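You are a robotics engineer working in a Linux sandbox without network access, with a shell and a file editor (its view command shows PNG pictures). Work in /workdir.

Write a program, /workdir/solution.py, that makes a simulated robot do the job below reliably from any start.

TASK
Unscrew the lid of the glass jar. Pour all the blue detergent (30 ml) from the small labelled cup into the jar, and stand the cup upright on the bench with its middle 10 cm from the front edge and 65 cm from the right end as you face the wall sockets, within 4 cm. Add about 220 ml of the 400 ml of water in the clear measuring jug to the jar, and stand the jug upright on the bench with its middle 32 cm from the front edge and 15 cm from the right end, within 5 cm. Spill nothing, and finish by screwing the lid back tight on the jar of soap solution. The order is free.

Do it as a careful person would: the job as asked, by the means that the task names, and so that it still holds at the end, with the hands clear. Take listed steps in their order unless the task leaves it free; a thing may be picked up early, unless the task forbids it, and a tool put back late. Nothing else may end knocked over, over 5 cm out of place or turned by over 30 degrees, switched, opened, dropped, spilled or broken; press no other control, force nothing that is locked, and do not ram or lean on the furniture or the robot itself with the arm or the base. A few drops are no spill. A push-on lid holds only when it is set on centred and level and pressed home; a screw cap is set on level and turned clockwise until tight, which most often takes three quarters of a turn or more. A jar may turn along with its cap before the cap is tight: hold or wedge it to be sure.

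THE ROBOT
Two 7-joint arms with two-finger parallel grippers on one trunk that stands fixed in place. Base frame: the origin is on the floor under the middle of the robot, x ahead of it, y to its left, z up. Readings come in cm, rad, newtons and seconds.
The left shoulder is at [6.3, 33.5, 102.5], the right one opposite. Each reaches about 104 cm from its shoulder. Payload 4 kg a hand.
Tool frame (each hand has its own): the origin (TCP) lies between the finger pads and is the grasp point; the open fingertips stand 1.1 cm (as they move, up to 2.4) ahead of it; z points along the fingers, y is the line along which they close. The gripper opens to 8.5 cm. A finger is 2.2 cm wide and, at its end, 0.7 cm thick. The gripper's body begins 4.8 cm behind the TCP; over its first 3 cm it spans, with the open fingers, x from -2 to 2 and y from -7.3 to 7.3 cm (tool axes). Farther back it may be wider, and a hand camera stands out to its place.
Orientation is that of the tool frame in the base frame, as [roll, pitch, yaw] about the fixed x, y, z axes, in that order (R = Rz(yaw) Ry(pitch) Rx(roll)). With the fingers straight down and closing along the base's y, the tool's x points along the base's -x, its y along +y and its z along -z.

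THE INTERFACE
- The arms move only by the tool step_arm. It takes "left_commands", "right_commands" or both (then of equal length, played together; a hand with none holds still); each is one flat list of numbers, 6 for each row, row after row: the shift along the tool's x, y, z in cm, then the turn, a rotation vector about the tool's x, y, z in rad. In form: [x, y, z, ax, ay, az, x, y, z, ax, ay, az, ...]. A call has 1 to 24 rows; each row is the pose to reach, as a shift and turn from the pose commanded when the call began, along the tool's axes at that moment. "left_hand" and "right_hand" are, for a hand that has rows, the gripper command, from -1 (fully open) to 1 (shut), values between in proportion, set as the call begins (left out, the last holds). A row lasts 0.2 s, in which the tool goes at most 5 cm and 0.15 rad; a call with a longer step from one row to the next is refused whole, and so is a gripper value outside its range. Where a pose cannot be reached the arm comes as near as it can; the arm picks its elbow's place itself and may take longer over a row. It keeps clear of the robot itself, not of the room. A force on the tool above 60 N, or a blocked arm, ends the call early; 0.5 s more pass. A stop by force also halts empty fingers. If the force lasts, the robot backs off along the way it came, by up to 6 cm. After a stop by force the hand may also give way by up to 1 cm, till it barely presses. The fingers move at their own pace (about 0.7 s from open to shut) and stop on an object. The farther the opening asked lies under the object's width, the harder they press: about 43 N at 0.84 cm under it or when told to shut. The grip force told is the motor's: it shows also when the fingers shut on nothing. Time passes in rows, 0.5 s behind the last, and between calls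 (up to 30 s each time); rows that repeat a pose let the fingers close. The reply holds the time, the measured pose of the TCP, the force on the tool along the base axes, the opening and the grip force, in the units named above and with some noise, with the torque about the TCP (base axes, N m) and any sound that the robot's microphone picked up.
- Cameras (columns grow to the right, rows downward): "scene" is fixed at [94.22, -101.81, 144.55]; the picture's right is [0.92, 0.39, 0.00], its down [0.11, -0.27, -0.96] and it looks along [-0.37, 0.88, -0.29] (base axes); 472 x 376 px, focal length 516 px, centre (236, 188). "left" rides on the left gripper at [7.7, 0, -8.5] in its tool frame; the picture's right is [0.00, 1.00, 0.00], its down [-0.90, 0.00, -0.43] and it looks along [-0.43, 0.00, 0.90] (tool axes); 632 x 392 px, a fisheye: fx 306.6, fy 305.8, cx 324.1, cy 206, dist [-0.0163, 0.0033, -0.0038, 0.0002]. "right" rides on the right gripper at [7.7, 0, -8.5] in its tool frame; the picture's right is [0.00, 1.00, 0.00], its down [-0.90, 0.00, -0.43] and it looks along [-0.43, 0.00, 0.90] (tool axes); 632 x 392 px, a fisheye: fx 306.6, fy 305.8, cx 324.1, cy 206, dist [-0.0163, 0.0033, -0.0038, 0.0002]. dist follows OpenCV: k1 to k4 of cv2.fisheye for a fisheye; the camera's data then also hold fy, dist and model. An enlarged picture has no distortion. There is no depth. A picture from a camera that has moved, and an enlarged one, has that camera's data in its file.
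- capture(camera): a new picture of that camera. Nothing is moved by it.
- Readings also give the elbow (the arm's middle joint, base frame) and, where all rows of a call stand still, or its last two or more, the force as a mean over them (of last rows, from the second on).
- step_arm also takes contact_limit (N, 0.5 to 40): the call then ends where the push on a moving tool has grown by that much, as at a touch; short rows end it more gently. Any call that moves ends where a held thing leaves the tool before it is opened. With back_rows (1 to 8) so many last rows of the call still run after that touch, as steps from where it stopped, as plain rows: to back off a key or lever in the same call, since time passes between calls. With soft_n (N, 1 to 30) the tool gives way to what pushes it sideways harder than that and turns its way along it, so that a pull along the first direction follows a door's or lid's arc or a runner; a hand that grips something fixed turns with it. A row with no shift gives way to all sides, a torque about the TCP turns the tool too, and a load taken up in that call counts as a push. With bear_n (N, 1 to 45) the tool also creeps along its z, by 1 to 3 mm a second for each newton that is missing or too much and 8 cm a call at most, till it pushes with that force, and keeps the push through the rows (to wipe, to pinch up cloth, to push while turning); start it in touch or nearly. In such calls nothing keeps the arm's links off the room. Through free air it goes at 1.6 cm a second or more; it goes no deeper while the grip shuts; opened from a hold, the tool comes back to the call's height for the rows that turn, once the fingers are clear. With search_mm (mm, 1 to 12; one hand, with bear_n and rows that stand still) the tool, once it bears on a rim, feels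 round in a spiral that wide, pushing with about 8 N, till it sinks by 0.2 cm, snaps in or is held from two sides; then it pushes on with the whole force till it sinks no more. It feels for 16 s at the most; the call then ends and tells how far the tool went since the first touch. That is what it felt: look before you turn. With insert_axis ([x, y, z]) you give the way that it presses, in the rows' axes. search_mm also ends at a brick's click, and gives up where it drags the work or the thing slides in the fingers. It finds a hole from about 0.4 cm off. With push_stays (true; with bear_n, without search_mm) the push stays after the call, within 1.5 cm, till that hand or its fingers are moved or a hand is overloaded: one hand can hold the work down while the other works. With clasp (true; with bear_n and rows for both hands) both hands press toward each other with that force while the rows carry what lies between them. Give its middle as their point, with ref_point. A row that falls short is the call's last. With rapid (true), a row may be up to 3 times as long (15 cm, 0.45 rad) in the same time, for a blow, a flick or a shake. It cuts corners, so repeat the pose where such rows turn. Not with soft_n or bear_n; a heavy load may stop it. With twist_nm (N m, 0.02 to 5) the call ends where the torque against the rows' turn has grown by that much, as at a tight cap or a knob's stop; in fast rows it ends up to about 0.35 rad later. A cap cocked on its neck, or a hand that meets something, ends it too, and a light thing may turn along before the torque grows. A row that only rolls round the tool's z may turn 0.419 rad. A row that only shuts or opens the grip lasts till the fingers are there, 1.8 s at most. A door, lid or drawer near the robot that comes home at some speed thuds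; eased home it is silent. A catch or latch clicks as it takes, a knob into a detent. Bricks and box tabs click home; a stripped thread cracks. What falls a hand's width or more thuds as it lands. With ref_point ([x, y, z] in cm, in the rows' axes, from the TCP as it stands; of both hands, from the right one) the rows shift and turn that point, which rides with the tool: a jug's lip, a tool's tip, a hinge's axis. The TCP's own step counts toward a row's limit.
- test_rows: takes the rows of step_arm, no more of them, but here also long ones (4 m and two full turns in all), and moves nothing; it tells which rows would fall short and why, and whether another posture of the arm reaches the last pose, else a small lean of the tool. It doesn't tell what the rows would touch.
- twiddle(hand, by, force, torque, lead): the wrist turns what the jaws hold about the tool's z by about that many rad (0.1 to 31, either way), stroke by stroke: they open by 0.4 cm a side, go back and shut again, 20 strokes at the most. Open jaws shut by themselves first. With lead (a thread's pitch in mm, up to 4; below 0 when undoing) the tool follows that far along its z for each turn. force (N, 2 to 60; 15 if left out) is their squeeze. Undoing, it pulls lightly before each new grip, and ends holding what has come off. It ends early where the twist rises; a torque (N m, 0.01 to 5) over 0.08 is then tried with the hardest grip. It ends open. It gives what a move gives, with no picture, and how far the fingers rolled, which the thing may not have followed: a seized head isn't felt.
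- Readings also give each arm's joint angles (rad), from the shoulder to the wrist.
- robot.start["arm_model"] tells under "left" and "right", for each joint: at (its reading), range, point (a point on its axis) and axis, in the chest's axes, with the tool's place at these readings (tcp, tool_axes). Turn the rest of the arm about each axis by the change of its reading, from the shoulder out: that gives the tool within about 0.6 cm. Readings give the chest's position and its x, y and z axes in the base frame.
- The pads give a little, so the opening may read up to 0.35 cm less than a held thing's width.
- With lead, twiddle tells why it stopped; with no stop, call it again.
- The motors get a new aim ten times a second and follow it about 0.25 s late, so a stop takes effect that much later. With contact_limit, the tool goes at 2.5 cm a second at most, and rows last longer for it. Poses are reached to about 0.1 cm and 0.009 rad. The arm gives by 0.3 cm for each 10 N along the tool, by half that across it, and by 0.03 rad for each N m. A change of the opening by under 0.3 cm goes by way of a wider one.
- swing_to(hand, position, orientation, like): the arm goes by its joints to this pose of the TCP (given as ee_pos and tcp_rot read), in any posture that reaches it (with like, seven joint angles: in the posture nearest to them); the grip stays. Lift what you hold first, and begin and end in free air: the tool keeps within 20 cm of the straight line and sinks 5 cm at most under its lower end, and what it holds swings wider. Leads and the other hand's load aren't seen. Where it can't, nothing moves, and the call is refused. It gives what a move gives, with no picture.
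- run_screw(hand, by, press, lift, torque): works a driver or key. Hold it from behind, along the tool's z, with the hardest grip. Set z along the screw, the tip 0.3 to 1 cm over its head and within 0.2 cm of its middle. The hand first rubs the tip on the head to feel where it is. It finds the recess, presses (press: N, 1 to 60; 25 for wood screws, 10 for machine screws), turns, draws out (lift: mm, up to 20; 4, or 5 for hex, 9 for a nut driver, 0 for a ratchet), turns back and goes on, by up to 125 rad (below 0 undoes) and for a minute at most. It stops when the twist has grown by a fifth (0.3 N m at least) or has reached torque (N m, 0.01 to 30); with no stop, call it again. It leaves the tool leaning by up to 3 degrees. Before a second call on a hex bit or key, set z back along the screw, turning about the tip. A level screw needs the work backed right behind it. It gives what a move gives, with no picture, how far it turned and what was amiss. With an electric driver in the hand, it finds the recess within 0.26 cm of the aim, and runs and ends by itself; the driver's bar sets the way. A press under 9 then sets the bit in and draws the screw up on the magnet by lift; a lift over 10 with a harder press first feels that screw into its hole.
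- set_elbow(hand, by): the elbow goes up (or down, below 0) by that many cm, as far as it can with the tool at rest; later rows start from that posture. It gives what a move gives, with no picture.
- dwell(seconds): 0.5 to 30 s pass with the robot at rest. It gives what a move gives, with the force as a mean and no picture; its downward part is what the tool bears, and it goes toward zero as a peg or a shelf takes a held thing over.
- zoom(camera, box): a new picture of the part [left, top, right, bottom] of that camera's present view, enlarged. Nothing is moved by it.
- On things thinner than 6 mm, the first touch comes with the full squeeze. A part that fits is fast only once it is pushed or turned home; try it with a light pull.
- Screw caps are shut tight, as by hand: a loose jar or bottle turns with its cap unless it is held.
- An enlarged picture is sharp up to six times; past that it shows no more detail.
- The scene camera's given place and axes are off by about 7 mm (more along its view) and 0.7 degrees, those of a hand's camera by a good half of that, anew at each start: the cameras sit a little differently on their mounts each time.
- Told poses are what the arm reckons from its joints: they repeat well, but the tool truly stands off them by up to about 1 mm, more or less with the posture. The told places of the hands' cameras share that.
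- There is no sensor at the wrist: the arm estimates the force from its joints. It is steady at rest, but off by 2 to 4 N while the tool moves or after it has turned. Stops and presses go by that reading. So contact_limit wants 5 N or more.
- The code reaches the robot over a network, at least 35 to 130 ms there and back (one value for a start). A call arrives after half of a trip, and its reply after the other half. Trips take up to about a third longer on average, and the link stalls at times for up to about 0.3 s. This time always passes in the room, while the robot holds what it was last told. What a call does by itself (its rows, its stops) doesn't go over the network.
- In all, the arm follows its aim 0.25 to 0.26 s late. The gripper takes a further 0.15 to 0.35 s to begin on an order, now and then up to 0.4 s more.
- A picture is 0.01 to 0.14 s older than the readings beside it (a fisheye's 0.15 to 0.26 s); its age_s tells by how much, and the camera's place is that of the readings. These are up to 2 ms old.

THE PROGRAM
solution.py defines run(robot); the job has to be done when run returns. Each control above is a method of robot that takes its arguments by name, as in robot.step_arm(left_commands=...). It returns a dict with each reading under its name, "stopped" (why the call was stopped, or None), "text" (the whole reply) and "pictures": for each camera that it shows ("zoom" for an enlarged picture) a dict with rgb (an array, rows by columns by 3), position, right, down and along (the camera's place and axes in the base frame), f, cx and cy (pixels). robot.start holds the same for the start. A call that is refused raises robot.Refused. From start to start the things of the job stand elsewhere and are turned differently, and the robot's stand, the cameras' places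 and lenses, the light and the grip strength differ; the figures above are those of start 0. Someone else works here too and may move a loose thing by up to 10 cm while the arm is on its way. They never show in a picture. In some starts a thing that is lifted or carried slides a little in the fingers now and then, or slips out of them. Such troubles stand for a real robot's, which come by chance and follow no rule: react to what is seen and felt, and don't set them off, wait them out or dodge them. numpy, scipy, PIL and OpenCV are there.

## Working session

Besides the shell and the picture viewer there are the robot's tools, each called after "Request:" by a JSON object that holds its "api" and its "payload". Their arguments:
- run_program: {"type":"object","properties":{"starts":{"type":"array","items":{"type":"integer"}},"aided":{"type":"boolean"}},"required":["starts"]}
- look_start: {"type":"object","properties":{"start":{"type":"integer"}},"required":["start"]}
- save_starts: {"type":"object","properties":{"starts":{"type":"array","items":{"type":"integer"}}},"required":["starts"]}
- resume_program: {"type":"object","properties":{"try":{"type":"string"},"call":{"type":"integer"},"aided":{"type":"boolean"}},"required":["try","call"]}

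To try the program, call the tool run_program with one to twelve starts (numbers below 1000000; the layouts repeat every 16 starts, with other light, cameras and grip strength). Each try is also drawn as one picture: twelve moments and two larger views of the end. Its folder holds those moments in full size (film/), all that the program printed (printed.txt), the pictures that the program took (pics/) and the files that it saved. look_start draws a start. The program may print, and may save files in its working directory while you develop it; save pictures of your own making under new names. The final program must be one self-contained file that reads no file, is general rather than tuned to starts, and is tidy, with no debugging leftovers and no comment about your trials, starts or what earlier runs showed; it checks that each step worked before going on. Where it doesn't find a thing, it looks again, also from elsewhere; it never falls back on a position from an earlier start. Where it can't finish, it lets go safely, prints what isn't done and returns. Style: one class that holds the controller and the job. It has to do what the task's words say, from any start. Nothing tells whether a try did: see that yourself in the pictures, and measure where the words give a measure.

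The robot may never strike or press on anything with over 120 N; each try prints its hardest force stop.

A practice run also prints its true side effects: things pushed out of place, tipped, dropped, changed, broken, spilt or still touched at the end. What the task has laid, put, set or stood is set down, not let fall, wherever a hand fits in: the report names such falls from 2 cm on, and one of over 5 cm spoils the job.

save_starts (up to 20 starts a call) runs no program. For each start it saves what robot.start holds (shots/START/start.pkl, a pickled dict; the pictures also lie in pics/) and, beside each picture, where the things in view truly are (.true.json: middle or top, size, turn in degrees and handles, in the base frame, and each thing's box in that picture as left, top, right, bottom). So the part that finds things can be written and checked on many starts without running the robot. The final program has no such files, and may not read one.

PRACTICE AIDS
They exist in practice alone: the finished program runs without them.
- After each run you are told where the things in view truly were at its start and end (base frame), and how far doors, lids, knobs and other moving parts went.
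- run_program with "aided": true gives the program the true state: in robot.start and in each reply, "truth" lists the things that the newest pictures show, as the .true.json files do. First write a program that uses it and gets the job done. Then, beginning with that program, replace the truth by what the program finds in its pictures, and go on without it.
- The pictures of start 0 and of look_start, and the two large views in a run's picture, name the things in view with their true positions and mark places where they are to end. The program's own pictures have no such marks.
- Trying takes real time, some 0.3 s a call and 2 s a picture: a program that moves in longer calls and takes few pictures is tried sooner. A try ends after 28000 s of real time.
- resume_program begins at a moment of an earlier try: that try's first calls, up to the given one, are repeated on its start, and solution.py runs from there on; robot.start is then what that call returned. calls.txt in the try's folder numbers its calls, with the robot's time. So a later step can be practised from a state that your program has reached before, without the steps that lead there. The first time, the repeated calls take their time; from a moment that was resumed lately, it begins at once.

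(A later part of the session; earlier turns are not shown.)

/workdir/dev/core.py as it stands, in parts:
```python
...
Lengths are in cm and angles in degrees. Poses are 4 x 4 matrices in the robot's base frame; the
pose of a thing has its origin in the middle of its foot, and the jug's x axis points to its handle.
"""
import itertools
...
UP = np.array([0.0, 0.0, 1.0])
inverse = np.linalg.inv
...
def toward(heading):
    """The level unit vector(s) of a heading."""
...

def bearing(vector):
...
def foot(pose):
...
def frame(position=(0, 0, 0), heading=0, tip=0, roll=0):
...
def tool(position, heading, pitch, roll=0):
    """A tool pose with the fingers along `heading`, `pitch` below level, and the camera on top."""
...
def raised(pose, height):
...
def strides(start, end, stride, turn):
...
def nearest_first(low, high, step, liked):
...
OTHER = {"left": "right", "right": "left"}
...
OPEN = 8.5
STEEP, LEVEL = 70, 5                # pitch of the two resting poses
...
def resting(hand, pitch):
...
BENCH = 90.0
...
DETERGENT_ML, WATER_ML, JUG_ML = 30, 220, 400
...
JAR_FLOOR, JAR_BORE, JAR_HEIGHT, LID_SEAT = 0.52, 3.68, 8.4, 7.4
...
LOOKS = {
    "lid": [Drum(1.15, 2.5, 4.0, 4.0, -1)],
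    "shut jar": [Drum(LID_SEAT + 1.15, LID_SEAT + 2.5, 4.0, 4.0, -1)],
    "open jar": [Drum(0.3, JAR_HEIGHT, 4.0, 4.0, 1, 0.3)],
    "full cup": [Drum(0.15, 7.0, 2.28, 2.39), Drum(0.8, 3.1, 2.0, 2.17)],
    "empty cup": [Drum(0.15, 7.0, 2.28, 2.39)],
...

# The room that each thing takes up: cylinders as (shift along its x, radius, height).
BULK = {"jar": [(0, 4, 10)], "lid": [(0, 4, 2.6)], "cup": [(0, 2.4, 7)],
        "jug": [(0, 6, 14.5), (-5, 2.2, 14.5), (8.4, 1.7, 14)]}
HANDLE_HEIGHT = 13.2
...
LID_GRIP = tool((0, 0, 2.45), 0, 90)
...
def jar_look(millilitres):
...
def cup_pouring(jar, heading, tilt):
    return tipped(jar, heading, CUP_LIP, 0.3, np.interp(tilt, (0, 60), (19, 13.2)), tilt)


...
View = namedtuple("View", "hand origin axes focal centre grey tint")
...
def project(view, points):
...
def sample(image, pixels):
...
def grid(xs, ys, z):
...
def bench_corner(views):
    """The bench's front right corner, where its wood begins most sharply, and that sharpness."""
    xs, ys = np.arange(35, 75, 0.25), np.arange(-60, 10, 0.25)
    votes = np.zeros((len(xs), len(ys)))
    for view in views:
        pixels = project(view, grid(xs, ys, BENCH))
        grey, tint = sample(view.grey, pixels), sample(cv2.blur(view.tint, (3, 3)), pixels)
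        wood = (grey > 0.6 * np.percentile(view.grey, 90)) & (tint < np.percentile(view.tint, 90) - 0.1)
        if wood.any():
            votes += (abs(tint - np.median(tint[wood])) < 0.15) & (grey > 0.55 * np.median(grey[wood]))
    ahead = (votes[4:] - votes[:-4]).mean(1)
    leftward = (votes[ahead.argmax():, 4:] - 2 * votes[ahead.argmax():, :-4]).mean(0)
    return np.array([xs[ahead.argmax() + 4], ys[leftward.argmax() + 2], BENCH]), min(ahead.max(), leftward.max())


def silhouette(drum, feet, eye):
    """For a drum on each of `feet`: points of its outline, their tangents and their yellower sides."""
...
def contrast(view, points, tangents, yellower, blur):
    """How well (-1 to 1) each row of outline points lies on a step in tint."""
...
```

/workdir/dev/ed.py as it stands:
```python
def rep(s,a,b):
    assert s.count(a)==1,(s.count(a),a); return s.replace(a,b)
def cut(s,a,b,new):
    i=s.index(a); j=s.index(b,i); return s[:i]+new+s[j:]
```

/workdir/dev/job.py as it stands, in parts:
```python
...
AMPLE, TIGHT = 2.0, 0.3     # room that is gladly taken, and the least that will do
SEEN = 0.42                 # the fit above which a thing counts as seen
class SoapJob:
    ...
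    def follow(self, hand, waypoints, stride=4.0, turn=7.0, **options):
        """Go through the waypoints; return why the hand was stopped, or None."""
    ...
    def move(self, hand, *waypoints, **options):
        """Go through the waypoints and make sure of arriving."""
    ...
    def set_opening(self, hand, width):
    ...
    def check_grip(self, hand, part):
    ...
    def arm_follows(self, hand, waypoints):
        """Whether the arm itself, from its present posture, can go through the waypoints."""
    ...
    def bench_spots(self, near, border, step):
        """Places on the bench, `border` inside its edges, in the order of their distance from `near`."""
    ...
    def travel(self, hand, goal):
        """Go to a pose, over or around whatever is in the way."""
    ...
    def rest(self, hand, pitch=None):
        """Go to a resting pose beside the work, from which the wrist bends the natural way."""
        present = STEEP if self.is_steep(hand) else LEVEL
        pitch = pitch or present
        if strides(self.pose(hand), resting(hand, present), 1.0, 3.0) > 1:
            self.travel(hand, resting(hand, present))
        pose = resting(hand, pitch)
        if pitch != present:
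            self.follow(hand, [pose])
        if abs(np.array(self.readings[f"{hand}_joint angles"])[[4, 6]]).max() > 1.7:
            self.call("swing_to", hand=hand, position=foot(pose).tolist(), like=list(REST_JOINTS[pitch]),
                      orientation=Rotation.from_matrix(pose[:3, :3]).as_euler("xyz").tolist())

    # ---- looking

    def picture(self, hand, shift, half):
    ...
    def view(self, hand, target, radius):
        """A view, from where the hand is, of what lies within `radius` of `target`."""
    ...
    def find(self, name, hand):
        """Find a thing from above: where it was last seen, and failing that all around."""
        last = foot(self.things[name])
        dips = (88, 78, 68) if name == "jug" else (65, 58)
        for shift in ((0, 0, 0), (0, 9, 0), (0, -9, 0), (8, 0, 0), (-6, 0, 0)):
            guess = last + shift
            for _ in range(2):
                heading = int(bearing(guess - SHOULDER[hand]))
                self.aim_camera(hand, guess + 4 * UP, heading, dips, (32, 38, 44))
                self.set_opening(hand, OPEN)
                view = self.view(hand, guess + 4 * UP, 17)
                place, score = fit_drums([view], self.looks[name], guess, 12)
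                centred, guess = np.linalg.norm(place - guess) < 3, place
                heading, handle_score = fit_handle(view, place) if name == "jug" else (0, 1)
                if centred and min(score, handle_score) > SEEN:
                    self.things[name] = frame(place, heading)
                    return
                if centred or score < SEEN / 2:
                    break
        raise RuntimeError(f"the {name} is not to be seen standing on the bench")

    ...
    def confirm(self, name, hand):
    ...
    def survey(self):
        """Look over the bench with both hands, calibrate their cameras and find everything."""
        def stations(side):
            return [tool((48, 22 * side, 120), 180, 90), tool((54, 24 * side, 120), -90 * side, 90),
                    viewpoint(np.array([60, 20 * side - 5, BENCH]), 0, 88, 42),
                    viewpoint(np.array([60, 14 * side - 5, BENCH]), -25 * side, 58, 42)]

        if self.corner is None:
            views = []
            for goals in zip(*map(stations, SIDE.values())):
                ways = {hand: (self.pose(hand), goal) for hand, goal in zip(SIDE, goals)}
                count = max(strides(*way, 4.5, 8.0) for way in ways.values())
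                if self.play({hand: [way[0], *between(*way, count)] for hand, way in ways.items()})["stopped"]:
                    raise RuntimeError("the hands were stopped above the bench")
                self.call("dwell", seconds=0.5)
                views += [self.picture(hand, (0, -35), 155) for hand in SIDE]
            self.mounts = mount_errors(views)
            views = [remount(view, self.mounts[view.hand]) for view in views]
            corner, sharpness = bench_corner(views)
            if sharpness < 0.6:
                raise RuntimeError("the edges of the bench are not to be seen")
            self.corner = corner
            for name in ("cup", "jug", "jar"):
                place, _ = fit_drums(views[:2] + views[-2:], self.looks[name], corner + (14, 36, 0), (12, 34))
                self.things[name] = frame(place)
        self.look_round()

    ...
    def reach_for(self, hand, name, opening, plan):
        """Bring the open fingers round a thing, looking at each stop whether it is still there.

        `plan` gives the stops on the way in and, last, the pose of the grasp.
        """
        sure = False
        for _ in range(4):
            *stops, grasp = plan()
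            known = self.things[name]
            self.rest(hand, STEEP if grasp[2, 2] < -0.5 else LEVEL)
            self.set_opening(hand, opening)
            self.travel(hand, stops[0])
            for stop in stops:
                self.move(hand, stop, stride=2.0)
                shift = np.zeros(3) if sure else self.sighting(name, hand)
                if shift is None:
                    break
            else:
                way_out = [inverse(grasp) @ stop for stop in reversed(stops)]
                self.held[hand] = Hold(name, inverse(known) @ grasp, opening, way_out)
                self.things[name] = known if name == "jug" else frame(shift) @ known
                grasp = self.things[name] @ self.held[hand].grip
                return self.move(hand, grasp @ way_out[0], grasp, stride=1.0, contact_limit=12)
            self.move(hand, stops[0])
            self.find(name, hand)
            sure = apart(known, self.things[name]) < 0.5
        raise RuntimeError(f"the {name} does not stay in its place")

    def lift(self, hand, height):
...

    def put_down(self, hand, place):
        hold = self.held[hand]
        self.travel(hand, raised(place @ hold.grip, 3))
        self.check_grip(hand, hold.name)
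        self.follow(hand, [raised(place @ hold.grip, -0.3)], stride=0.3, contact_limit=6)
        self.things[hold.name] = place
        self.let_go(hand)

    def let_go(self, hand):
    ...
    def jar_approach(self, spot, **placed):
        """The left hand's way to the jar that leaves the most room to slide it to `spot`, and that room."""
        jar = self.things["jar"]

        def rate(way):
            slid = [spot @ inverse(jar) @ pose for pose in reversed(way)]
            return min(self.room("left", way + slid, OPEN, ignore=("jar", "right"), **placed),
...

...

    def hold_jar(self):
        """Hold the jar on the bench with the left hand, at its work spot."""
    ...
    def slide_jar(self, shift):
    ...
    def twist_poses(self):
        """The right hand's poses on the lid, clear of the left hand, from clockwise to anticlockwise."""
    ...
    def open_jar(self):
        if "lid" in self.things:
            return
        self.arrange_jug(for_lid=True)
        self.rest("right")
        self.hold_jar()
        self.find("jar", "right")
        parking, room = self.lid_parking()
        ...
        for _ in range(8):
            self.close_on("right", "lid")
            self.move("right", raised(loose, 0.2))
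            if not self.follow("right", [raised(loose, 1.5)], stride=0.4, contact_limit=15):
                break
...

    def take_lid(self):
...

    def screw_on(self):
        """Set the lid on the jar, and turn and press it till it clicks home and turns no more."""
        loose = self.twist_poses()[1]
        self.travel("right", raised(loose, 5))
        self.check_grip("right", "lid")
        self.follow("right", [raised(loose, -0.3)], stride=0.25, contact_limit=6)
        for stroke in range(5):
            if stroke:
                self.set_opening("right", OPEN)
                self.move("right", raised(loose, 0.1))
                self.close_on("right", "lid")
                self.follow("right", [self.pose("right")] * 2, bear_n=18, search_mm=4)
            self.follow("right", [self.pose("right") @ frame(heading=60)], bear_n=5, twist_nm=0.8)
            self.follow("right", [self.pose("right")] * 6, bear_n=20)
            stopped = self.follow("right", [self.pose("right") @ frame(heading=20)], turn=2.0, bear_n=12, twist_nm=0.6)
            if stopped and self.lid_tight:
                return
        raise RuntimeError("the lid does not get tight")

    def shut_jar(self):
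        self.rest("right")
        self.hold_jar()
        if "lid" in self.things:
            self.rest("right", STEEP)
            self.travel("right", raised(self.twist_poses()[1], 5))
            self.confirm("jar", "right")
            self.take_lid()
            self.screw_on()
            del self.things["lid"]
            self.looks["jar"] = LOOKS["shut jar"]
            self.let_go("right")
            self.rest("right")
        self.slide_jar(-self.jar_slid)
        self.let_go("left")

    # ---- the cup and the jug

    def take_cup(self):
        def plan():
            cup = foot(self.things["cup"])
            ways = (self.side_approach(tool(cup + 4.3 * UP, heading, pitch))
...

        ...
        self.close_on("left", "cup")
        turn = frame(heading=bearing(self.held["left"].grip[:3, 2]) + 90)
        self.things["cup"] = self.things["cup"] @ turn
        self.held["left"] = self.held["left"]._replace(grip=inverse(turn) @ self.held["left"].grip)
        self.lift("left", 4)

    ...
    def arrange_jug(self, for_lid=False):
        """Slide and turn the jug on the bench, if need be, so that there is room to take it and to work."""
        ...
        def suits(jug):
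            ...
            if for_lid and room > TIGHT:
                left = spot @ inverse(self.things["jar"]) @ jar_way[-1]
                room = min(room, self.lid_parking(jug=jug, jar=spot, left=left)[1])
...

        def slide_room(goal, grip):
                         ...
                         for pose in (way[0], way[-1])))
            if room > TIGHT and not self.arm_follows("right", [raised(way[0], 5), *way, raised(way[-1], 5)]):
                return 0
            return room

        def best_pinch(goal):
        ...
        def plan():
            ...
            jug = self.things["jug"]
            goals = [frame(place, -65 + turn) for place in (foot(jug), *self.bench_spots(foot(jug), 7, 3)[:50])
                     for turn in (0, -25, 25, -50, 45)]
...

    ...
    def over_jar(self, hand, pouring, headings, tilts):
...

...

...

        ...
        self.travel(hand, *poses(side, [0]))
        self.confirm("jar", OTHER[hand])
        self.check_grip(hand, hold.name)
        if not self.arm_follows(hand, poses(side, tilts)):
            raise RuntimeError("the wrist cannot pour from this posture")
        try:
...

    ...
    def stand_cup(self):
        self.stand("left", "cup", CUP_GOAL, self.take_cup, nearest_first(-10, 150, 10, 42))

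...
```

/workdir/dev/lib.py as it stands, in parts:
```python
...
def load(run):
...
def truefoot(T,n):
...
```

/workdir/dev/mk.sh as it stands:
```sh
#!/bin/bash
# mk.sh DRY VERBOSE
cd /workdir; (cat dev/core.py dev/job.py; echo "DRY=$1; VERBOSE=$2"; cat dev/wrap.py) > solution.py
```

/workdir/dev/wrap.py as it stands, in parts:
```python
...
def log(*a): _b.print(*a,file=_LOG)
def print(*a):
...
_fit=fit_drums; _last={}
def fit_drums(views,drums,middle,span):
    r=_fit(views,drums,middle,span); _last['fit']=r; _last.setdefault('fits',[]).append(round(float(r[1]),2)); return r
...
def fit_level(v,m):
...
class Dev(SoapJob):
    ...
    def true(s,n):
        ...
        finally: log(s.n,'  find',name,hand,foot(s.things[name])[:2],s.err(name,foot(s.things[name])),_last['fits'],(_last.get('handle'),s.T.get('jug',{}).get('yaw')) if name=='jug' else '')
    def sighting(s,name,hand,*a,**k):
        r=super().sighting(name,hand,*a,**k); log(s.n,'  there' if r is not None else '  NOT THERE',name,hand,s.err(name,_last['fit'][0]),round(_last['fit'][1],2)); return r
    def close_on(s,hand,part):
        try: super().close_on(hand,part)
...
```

View /tmp/m.png

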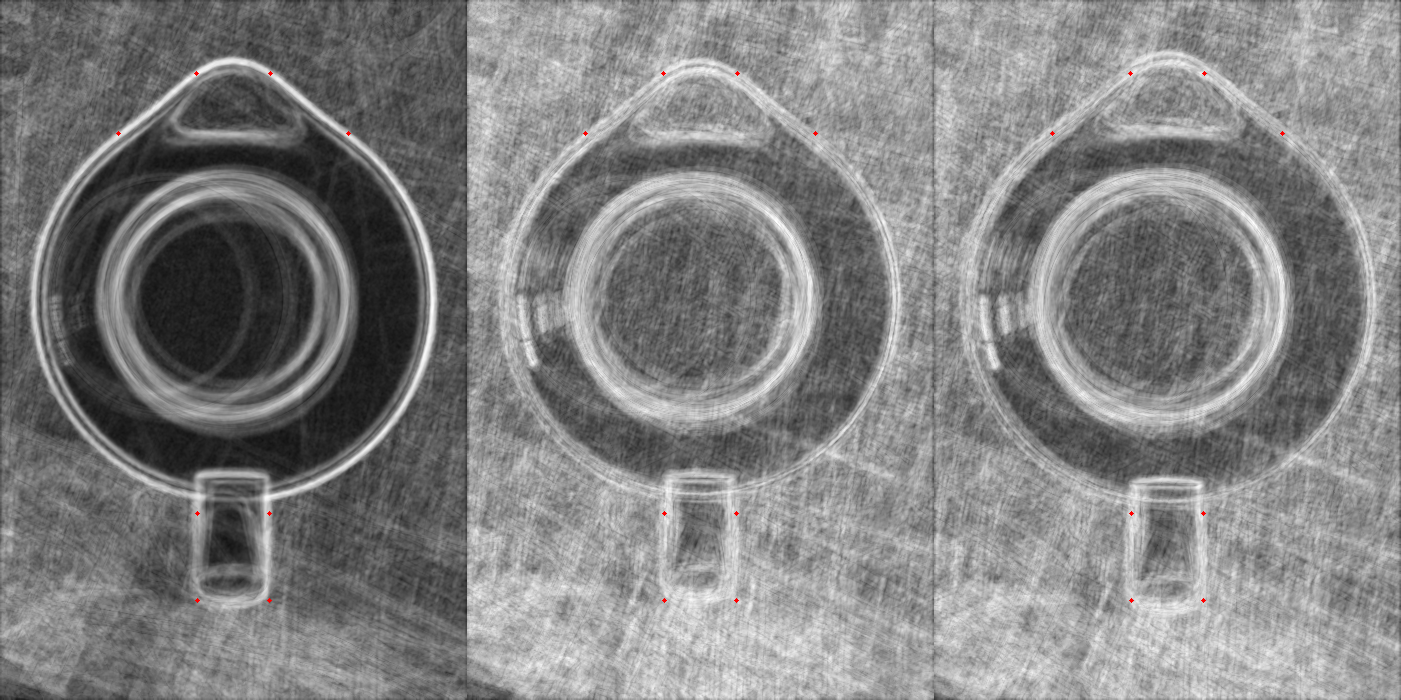

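```bash
cd /workdir/dev && cat > h2.py <<'E'
exec(open('lib.py').read())
D=pickle.load(open('/tmp/H.pkl','rb'))
def fh(view,middle,edges,blur=0.06):
    outline=np.array([np.array([start+share*(end-start),end-start,y])*(1,side,1) for start,end,y in np.array(edges,float) for side in (1,-1) for share in np.linspace(0,1,8)])
    headings=np.arange(-180,180,0.5); turns=Rotation.from_euler("z",-headings[:,None],degrees=True).as_matrix()
    p,t,y=(outline[:,k]@turns for k in range(3)); return headings,contrast(view,middle+p,t,y,blur)
H=((6.4,1.08,13.7),(9,1.08,13.7),(0,1,0)); SP=((-6.8,1.1,14.45),(-5,3.45,14.45),(0,1,0))
H2=((5.6,1.1,13.8),(8.8,1.1,13.7),(0,1,0)); SP2=((-7.0,0.85,14.45),(-5.6,2.55,14.45),(0,1,0)); TIP=((-7.2,0,14.45),(-7.05,0.75,14.45),(-1,0,0))
ROOT=((5.42,0,13.8),(5.47,0.9,13.8),(-1,0,0)); WIN=((-5.45,0,12.5),(-5.55,1.6,12.5),(-1,0,0))
for tag,e,b,g in (('old',[H,SP],0.1,0),('new',[H2,SP2,TIP],0.06,0),('all',[H2,SP2,TIP,ROOT,WIN],0.06,0),('all.1',[H2,SP2,TIP,ROOT,WIN],0.1,0),('all grey',[H2,SP2,TIP,ROOT,WIN],0.06,0.4),('new grey',[H2,SP2,TIP],0.06,0.4),('2 grey',[H2,SP2],0.06,0.4),('2 grey',[H2,SP2],0.06,0.8)):
    R=[]
    for r,n,v,p,yaw,rgb in D:
        v=View(*v); v=v._replace(tint=v.tint+g*np.log(np.float32(v.grey)+20)); h,s=fh(v,p,e,b); d=(h-yaw+180)%360-180; R.append((d[s.argmax()],s.max(),s[abs(d)>15].max()))
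    R=np.array(R); print(tag,'err',np.sort(R[:,0])[[0,1,2,-3,-2,-1]],'true',np.sort(R[:,1])[[0,1,2,12]],'false',np.sort(R[:,2])[[12,-2,-1]])
def level2(view,middle):
    near=toward(bearing(view.origin-middle)+np.arange(-80,81,5)); 
    for step,span in ((0.1,0.8),(0.02,0.15)):
        a=np.arange(-span,span+step/2,step); feet=middle+grid(a,a,0).reshape(-1,3); out=np.tile(near,(len(feet),1,1))
        middle=feet[contrast(view,feet[:,None]+JAR_BORE*out+JAR_FLOOR*UP,np.cross(UP,out),out,0.06).argmax()]
    return middle,fit_level(view,middle)[0]
for r in ('020_start119','020_start130','020_start131'):
    S=load(r)
    for n,s in S.items():
        if 'contents' in s['where']:
            t=truefoot(s['T'],'jar'); m,l=level2(s['view'],t); print(r,n,s['hand'],'true pos',fit_level(s['view'],t)[0].round(2),'joint',l.round(2),(m-t)[:2])
E
python3 h2.py
```

```text
old err [-2.5 -1.5 -1.5  1.   2.   2.5] true [0.32 0.37 0.39 0.58] false [0.26 0.36 0.36]
new err [-2.  -1.5 -1.5  0.5  1.   1.5] true [0.21 0.42 0.44 0.62] false [0.18 0.31 0.32]
all err [-2.  -1.5 -1.5  0.5  1.5  1.5] true [0.18 0.3  0.32 0.5 ] false [0.14 0.21 0.23]
all.1 err [-2.  -1.5 -1.5  0.5  1.5  2. ] true [0.28 0.38 0.38 0.56] false [0.16 0.25 0.25]
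all grey err [-1.5 -1.  -1.   1.  24.5 68.5] true [0.16 0.27 0.28 0.52] false [0.18 0.27 0.28]
new grey err [-1.5 -1.  -1.   0.5  1.   1. ] true [0.23 0.41 0.42 0.65] false [0.26 0.38 0.4 ]
2 grey err [-1.5 -1.5 -1.   0.5  1.   1.5] true [0.34 0.42 0.42 0.61] false [0.25 0.33 0.37]
2 grey err [-1.5 -1.  -1.   1.   1.   1.5] true [0.36 0.37 0.41 0.6 ] false [0.31 0.36 0.37]
020_start119 123 right true pos 0.94 joint 1.24 [-0.25 -0.09]
020_start119 146 left true pos 1.26 joint 1.26 [-0.03 -0.01]
020_start130 122 right true pos 1.06 joint 1.22 [-0.11 -0.07]
020_start130 183 right true pos 1.02 joint 1.2 [-0.15 -0.09]
020_start130 206 left true pos 1.32 joint 1.2 [ 0.09 -0.07]
020_start131 119 right true pos 0.88 joint 1.24 [-0.01 -0.29]
020_start131 180 right true pos 0.96 joint 1.26 [ 0.01 -0.29]
020_start131 203 left true pos 1.36 joint 1.26 [ 0.01 -0.11]
```

```bash
cd /workdir/dev && python3 - <<'E'
from ed import *
c=open('core.py').read()
c=c[:c.index('def fit_drums')]+'''def best_place(rate, middle, span):
    """The best rated place within `span` of `middle` and level with it, and its rating."""
    for step in (0.3, 0.08, 0.02):
        xs, ys = (np.arange(-half, half + step / 2, step) for half in np.broadcast_to(span, 2))
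        places = middle + grid(xs, ys, 0).reshape(-1, 3)
        score = rate(places, max(step / 2, 0.06))
        middle, span = places[score.argmax()], 1.5 * step
    return middle, score.max()


def fit_drums(views, drums, middle, span):
    """Where a thing made of these drums fits the views best, and how well."""
    def rate(feet, blur):
        return np.mean([contrast(view, *silhouette(drum, feet, view.origin), blur)
                        for view in views for drum in drums], 0)

    return best_place(rate, middle, span)


def fit_handle(view, middle):
    """The heading of the jug's handle, seen from above, and how much better it fits than any other."""
    outline = np.array([np.array([start + share * (end - start), end - start, yellower]) * (1, side, 1)
                        for start, end, yellower in JUG_EDGES for side in (1, -1) for share in np.linspace(0, 1, 8)])
    headings = np.arange(-180, 180, 0.5)
    turns = Rotation.from_euler("z", -headings[:, None], degrees=True).as_matrix()
    points, tangents, yellower = (outline[:, part] @ turns for part in range(3))
    score = contrast(view, middle + points, tangents, yellower, 0.1)
    heading = headings[score.argmax()]
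    return heading, score.max() - score[toward(headings) @ toward(heading) < 0.96].max()


def fit_level(view, middle):
    """The height of the blue liquid in the jar near `middle`, and how sharply it shows.

    The near edge of the liquid's bottom tells where the jar stands, the far edge of its top the level.
    """
    def rate(feet, blur):
        out = np.tile(-far_side, (len(feet), 1, 1))
        return contrast(view, feet[:, None] + JAR_BORE * out + JAR_FLOOR * UP, np.cross(UP, out), out, blur)

    far_side = toward(bearing(middle - view.origin) + np.arange(-75, 76, 5))
    levels = np.arange(JAR_FLOOR, JAR_HEIGHT, 0.02)
    points = best_place(rate, middle, 0.9)[0] + JAR_BORE * far_side + levels[:, None, None] * UP
    inside, outside = (sample(view.tint, project(view, points + gap * (far_side + UP))) for gap in (-0.08, 0.08))
    step = np.tanh(inside - outside).mean(-1)
    return levels[step.argmax()], step.max()
'''
c=rep(c,'''}

# The room that''','''}
# The edges on one side of the jug's handle and spout, each as its ends and its yellower side.
JUG_EDGES = np.array([((5.6, 1.1, 13.8), (8.8, 1.1, 13.7), (0, 1, 0)),
                      ((5.42, 0, 13.8), (5.47, 0.9, 13.8), (-1, 0, 0)),
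                      ((-5.45, 0, 12.5), (-5.55, 1.6, 12.5), (-1, 0, 0)),
                      ((-7.0, 0.85, 14.45), (-5.6, 2.55, 14.45), (0, 1, 0)),
                      ((-7.2, 0, 14.45), (-7.05, 0.75, 14.45), (-1, 0, 0))])

# The room that''')
c=rep(c,'xs[ahead.argmax() + 4]','xs[ahead.argmax() + 3]')
open('core.py','w').write(c)
s=open('job.py').read()
s=rep(s,'bench_corner(views)','bench_corner(views[2:6])'); s=rep(s,'sharpness < 0.6','sharpness < 0.35')
s=rep(s,'''heading, handle_score = fit_handle(view, place) if name == "jug" else (0, 1)
                if centred and min(score, handle_score) > SEEN:''','''heading, lead = fit_handle(view, place) if name == "jug" else (0, 1)
                if centred and score > SEEN and lead > 0.06:''')
s=rep(s,'self.bench_spots(foot(jug), 7, 3)','self.bench_spots(foot(jug), 7.5, 3)')
s=rep(s,'''            if room > TIGHT and not self.arm_follows("right", [raised(way[0], 5), *way, raised(way[-1], 5)]):
                return 0
            return room
''','''            before, after = ([frame(foot(end) + 5 * UP, spare) @ frame(-foot(end)) @ end for spare in (-15, 15)]
                             for end in (way[0], way[-1]))
            return room if room < TIGHT or self.arm_follows("right", before + way + after) else 0
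''')
s=rep(s,'''            self.travel(hand, resting(hand, present))
        pose = resting(hand, pitch)
        if pitch != present:
            self.follow(hand, [pose])
        if abs(np.array(self.readings[f"{hand}_joint angles"])[[4, 6]]).max() > 1.7:
''','''            try:
                self.travel(hand, resting(hand, present))
            except RuntimeError:
                self.follow(hand, [raised(self.pose(hand), BENCH + 36 - self.pose(hand)[2, 3])], contact_limit=15)
        pose = resting(hand, pitch)
        if strides(self.pose(hand), pose, 1.0, 3.0) > 1:
            self.follow(hand, [pose])
        wrist = np.array(self.readings[f"{hand}_joint angles"])[[4, 6]]
        if abs(wrist).max() > 1.7 or strides(self.pose(hand), pose, 1.0, 3.0) > 1:
''')
s=rep(s,'''    def put_down(self, hand, place):
        hold = self.held[hand]
        self.travel(hand, raised(place @ hold.grip, 3))
        self.check_grip(hand, hold.name)
        self.follow(hand, [raised(place @ hold.grip, -0.3)], stride=0.3, contact_limit=6)
        self.things[hold.name] = place
        self.let_go(hand)
''','''    def check_hold(self, hand):
        """Make sure that the hand still has its load, and see how far that has slid in the fingers."""
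        hold = self.held[hand]
        self.check_grip(hand, hold.name)
        if hold.name != "jug":
            load = self.pose(hand) @ inverse(hold.grip)
            view = self.view(hand, foot(self.pose(hand)), 9)
            place, score = max((fit_drums([view], self.looks[hold.name], foot(load) - drop * UP, 1.5)
                                for drop in np.arange(-0.3, 2.5, 0.1)), key=lambda fit: fit[1])
            if score > 0.7 * SEEN:
                self.held[hand] = hold._replace(grip=inverse(frame(place - foot(load)) @ load) @ self.pose(hand))

    def lower(self, hand, place):
        """Carry the load over a place and lower it till it touches."""
        self.travel(hand, raised(place @ self.held[hand].grip, 3.5))
        self.check_hold(hand)
        pose = place @ self.held[hand].grip
        self.follow(hand, [raised(pose, 2), raised(pose, -0.4)], stride=0.3, contact_limit=6)

    def put_down(self, hand, place):
        self.lower(hand, place)
        self.things[self.held[hand].name] = place
        self.let_go(hand)
''')
s=rep(s,'''        self.confirm("jar", OTHER[hand])
        self.check_grip(hand, hold.name)
''','''        self.confirm("jar", OTHER[hand])
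        self.check_hold(hand)
        hold = self.held[hand]
''')
s=rep(s,'''        if "lid" in self.things:
            return
        self.arrange_jug(for_lid=True)
        self.rest("right")
''','''        if "lid" not in self.things:
            self.arrange_jug(for_lid=True)
            self.unscrew()

    def unscrew(self):
        """Turn the lid anticlockwise till it lifts off, and lay it on the bench."""
        self.rest("right")
''')
s=cut(s,'    def screw_on','    # ---- the cup and the jug','''    def screw_on(self):
        """Set the lid on the jar, and turn and press it till it clicks home and turns no more."""
        self.lower("right", self.twist_poses()[1] @ inverse(LID_GRIP))
        self.follow("right", [self.pose("right") @ frame(heading=60)], bear_n=5, twist_nm=0.8)
        self.follow("right", [self.pose("right")] * 6, bear_n=17)
        self.follow("right", [self.pose("right") @ frame(heading=20)], turn=2.0, bear_n=8, twist_nm=0.4)
        self.check_grip("right", "lid")
        del self.things["lid"]
        self.looks["jar"] = LOOKS["shut jar"]
        self.let_go("right")

    def press_home(self):
        """Press on the middle of the lid with the shut fingers."""
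        above = raised(self.twist_poses()[0], 4)
        self.move("right", above)
        self.set_opening("right", 0)
        self.follow("right", [raised(above, -2.5)], stride=0.25, contact_limit=8)
        self.follow("right", [self.pose("right")] * 6, bear_n=28)
        self.move("right", above)
        self.set_opening("right", OPEN)

    def shut_jar(self):
        if "lid" not in self.things and not self.lid_tight:
            self.unscrew()
            self.looks["jar"] = jar_look(DETERGENT_ML + self.water)
        self.rest("right", STEEP)
        self.hold_jar()
        if "lid" in self.things:
            self.travel("right", raised(self.twist_poses()[1], 5))
            self.confirm("jar", "right")
            self.take_lid()
            self.screw_on()
            if not self.lid_tight:
                self.press_home()
            if not self.lid_tight:
                raise RuntimeError("the lid is not tight")
            self.rest("right")
        self.slide_jar(-self.jar_slid)
        self.let_go("left")

''')
s=rep(s,'''        self.close_on("right", "lid")
        self.lift("right", 4)
''','''        self.things["lid"] = self.pose("right") @ inverse(LID_GRIP)
        self.held["right"] = self.held["right"]._replace(grip=LID_GRIP)
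        self.close_on("right", "lid")
        self.lift("right", 4)
''') if False else s
# round things take the heading of their grasp
s=rep(s,'''            known = self.things[name]
            self.rest(hand, STEEP''','''            known = self.things[name] if name == "jug" else frame(foot(self.things[name]), bearing(grasp[:3, 1]) + 90)
            self.rest(hand, STEEP''')
s=cut(s,'        turn = frame(heading=bearing(self.held["left"]','        self.lift("left", 4)','')
s=rep(s,'nearest_first(-10, 150, 10, 42)','nearest_first(-100, 60, 10, -48)')
open('job.py','w').write(s)
c=open('core.py').read()
c=rep(c,'np.interp(tilt, (0, 60), (19, 13.2)), tilt)','np.interp(tilt, (0, 60), (20, 13.2)), tilt) @ frame(heading=-90)')
c=rep(c,'''pose of a thing has its origin in the middle of its foot, and the jug's x axis points to its handle.
''','''pose of a thing has its origin in the middle of its foot. The jug's x axis points to its handle;
that of a round thing is the heading of the hand that took it.
''')
open('core.py','w').write(c)
w=open('wrap.py').read()
w=rep(w,'    def close_on','''    def check_hold(s,hand):
        g=s.held[hand].grip; _last['fits']=[]; super().check_hold(hand); h=s.held[hand]; t=s.T.get(h.name)
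        if t:
            L=s.pose(hand)@inverse(h.grip); p=s.true(h.name); p[2]-=BULK[h.name][0][2]/2
            log(s.n,'  hold',h.name,'seen',foot(L)-foot(s.pose(hand)@inverse(g)),'err',foot(L)-p,'tilt',t['tilt'],max(_last['fits'],default=0))
    def close_on''')
open('wrap.py','w').write(w)
f=open('fake.py').read()
f=rep(f,'    def sighting','    def check_hold(s,*a): pass\n    def sighting')
open('fake.py','w').write(f)
E
python3 fake.py | cut -c1-250 | awk '{print $1,$2,$3,$4,$5,$6,$(NF-1),$NF}' ; python3 - <<'E'
exec(open('lib.py').read())
print(bearing(LID_GRIP[:3,1])+90, bearing(tool((0,0,0),-40,15)[:3,1])+90)
D=pickle.load(open('/tmp/H.pkl','rb'))
print(sorted(round(float(fit_handle(View(*v),p)[1]),2) for r,n,v,p,yaw,rgb in D))
S=load('020_start130')
for n in (122,206): print(fit_level(S[n]['view'],truefoot(S[n]['T'],'jar')))
E
cd ..; dev/mk.sh 1 1
```

```text
0 2s handle@14/90 >jug[ 8. 10.]-40 >jar[13. 32.]-50
1 1s handle@-10/90 >jug[8. 8.]-65 jar@-20/10 >jar[11. 28.]-40
2 2s handle@153/72 >jug[ 8. 10.]-65 >jar[12. 37.]-30
3 2s handle@105/90 >jug[10. 14.]-65 jar@-20/10 >jar[12. 36.]-20
4 1s handle@153/72 >jug[8. 8.]-65 jar@-20/10 >jar[14. 30.]-30
5 4s handle@82/72 >jug[20. 10.]-115 jar@-20/10 >jar[10. 31.]-40
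6 4s handle@67/90 >jug[ 8. 14.]-40 >jar[12. 36.]-10
7 2s handle@92/90 >jug[8. 8.]-65 jar@-20/10 >jar[14. 35.]-20
8 1s handle@-149/72 >jug[14. 14.]-65 jar@-20/10 >jar[12. 38.]-20
9 1s handle@8/90 >jug[10. 8.]-65 jar@-20/10 >jar[12. 30.]-30
10 3s handle@-3/90 >jug[8. 8.]-40 jar@-10/10 >jar[13. 39.]-60
11 1s handle@-53/90 >jug[11. 11.]-65 jar@-20/10 >jar[13. 39.]-60
12 2s handle@19/90 >jug[16. 8.]-65 jar@-10/10 >jar[14. 37.]-50
13 1s handle@113/72 >jug[20. 10.]-65 jar@-20/10 >jar[10. 29.]-60
14 1s handle@101/90 >jug[8. 8.]-65 jar@-20/10 >jar[12. 29.]-30
15 2s handle@7/90 >jug[8. 8.]-65 jar@-20/10 >jar[12. 32.]-20
0.0 -40.0
[0.15, 0.15, 0.18, 0.22, 0.27, 0.29, 0.3, 0.32, 0.35, 0.36, 0.36, 0.36, 0.37, 0.38, 0.39, 0.4, 0.41, 0.43, 0.47, 0.49, 0.53, 0.53, 0.53, 0.54]
(np.float64(1.2000000000000006), np.float32(0.749582))
(np.float64(1.1800000000000006), np.float32(0.7006267))
```

```bash
cd /workdir/dev && python3 - <<'E'
from ed import *
s=open('job.py').read()
s=rep(s,'''        jar = self.things["jar"]

        def rate(way):''','''        jar = frame(foot(self.things["jar"]))

        def rate(way):''')
s=rep(s,'left = spot @ inverse(self.things["jar"]) @ jar_way[-1]','left = frame(foot(spot) - foot(self.things["jar"])) @ jar_way[-1]')
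open('job.py','w').write(s)
E
python3 fake.py | grep -c -v ': '; cd ..; dev/mk.sh 1 1
```

```text
16
```

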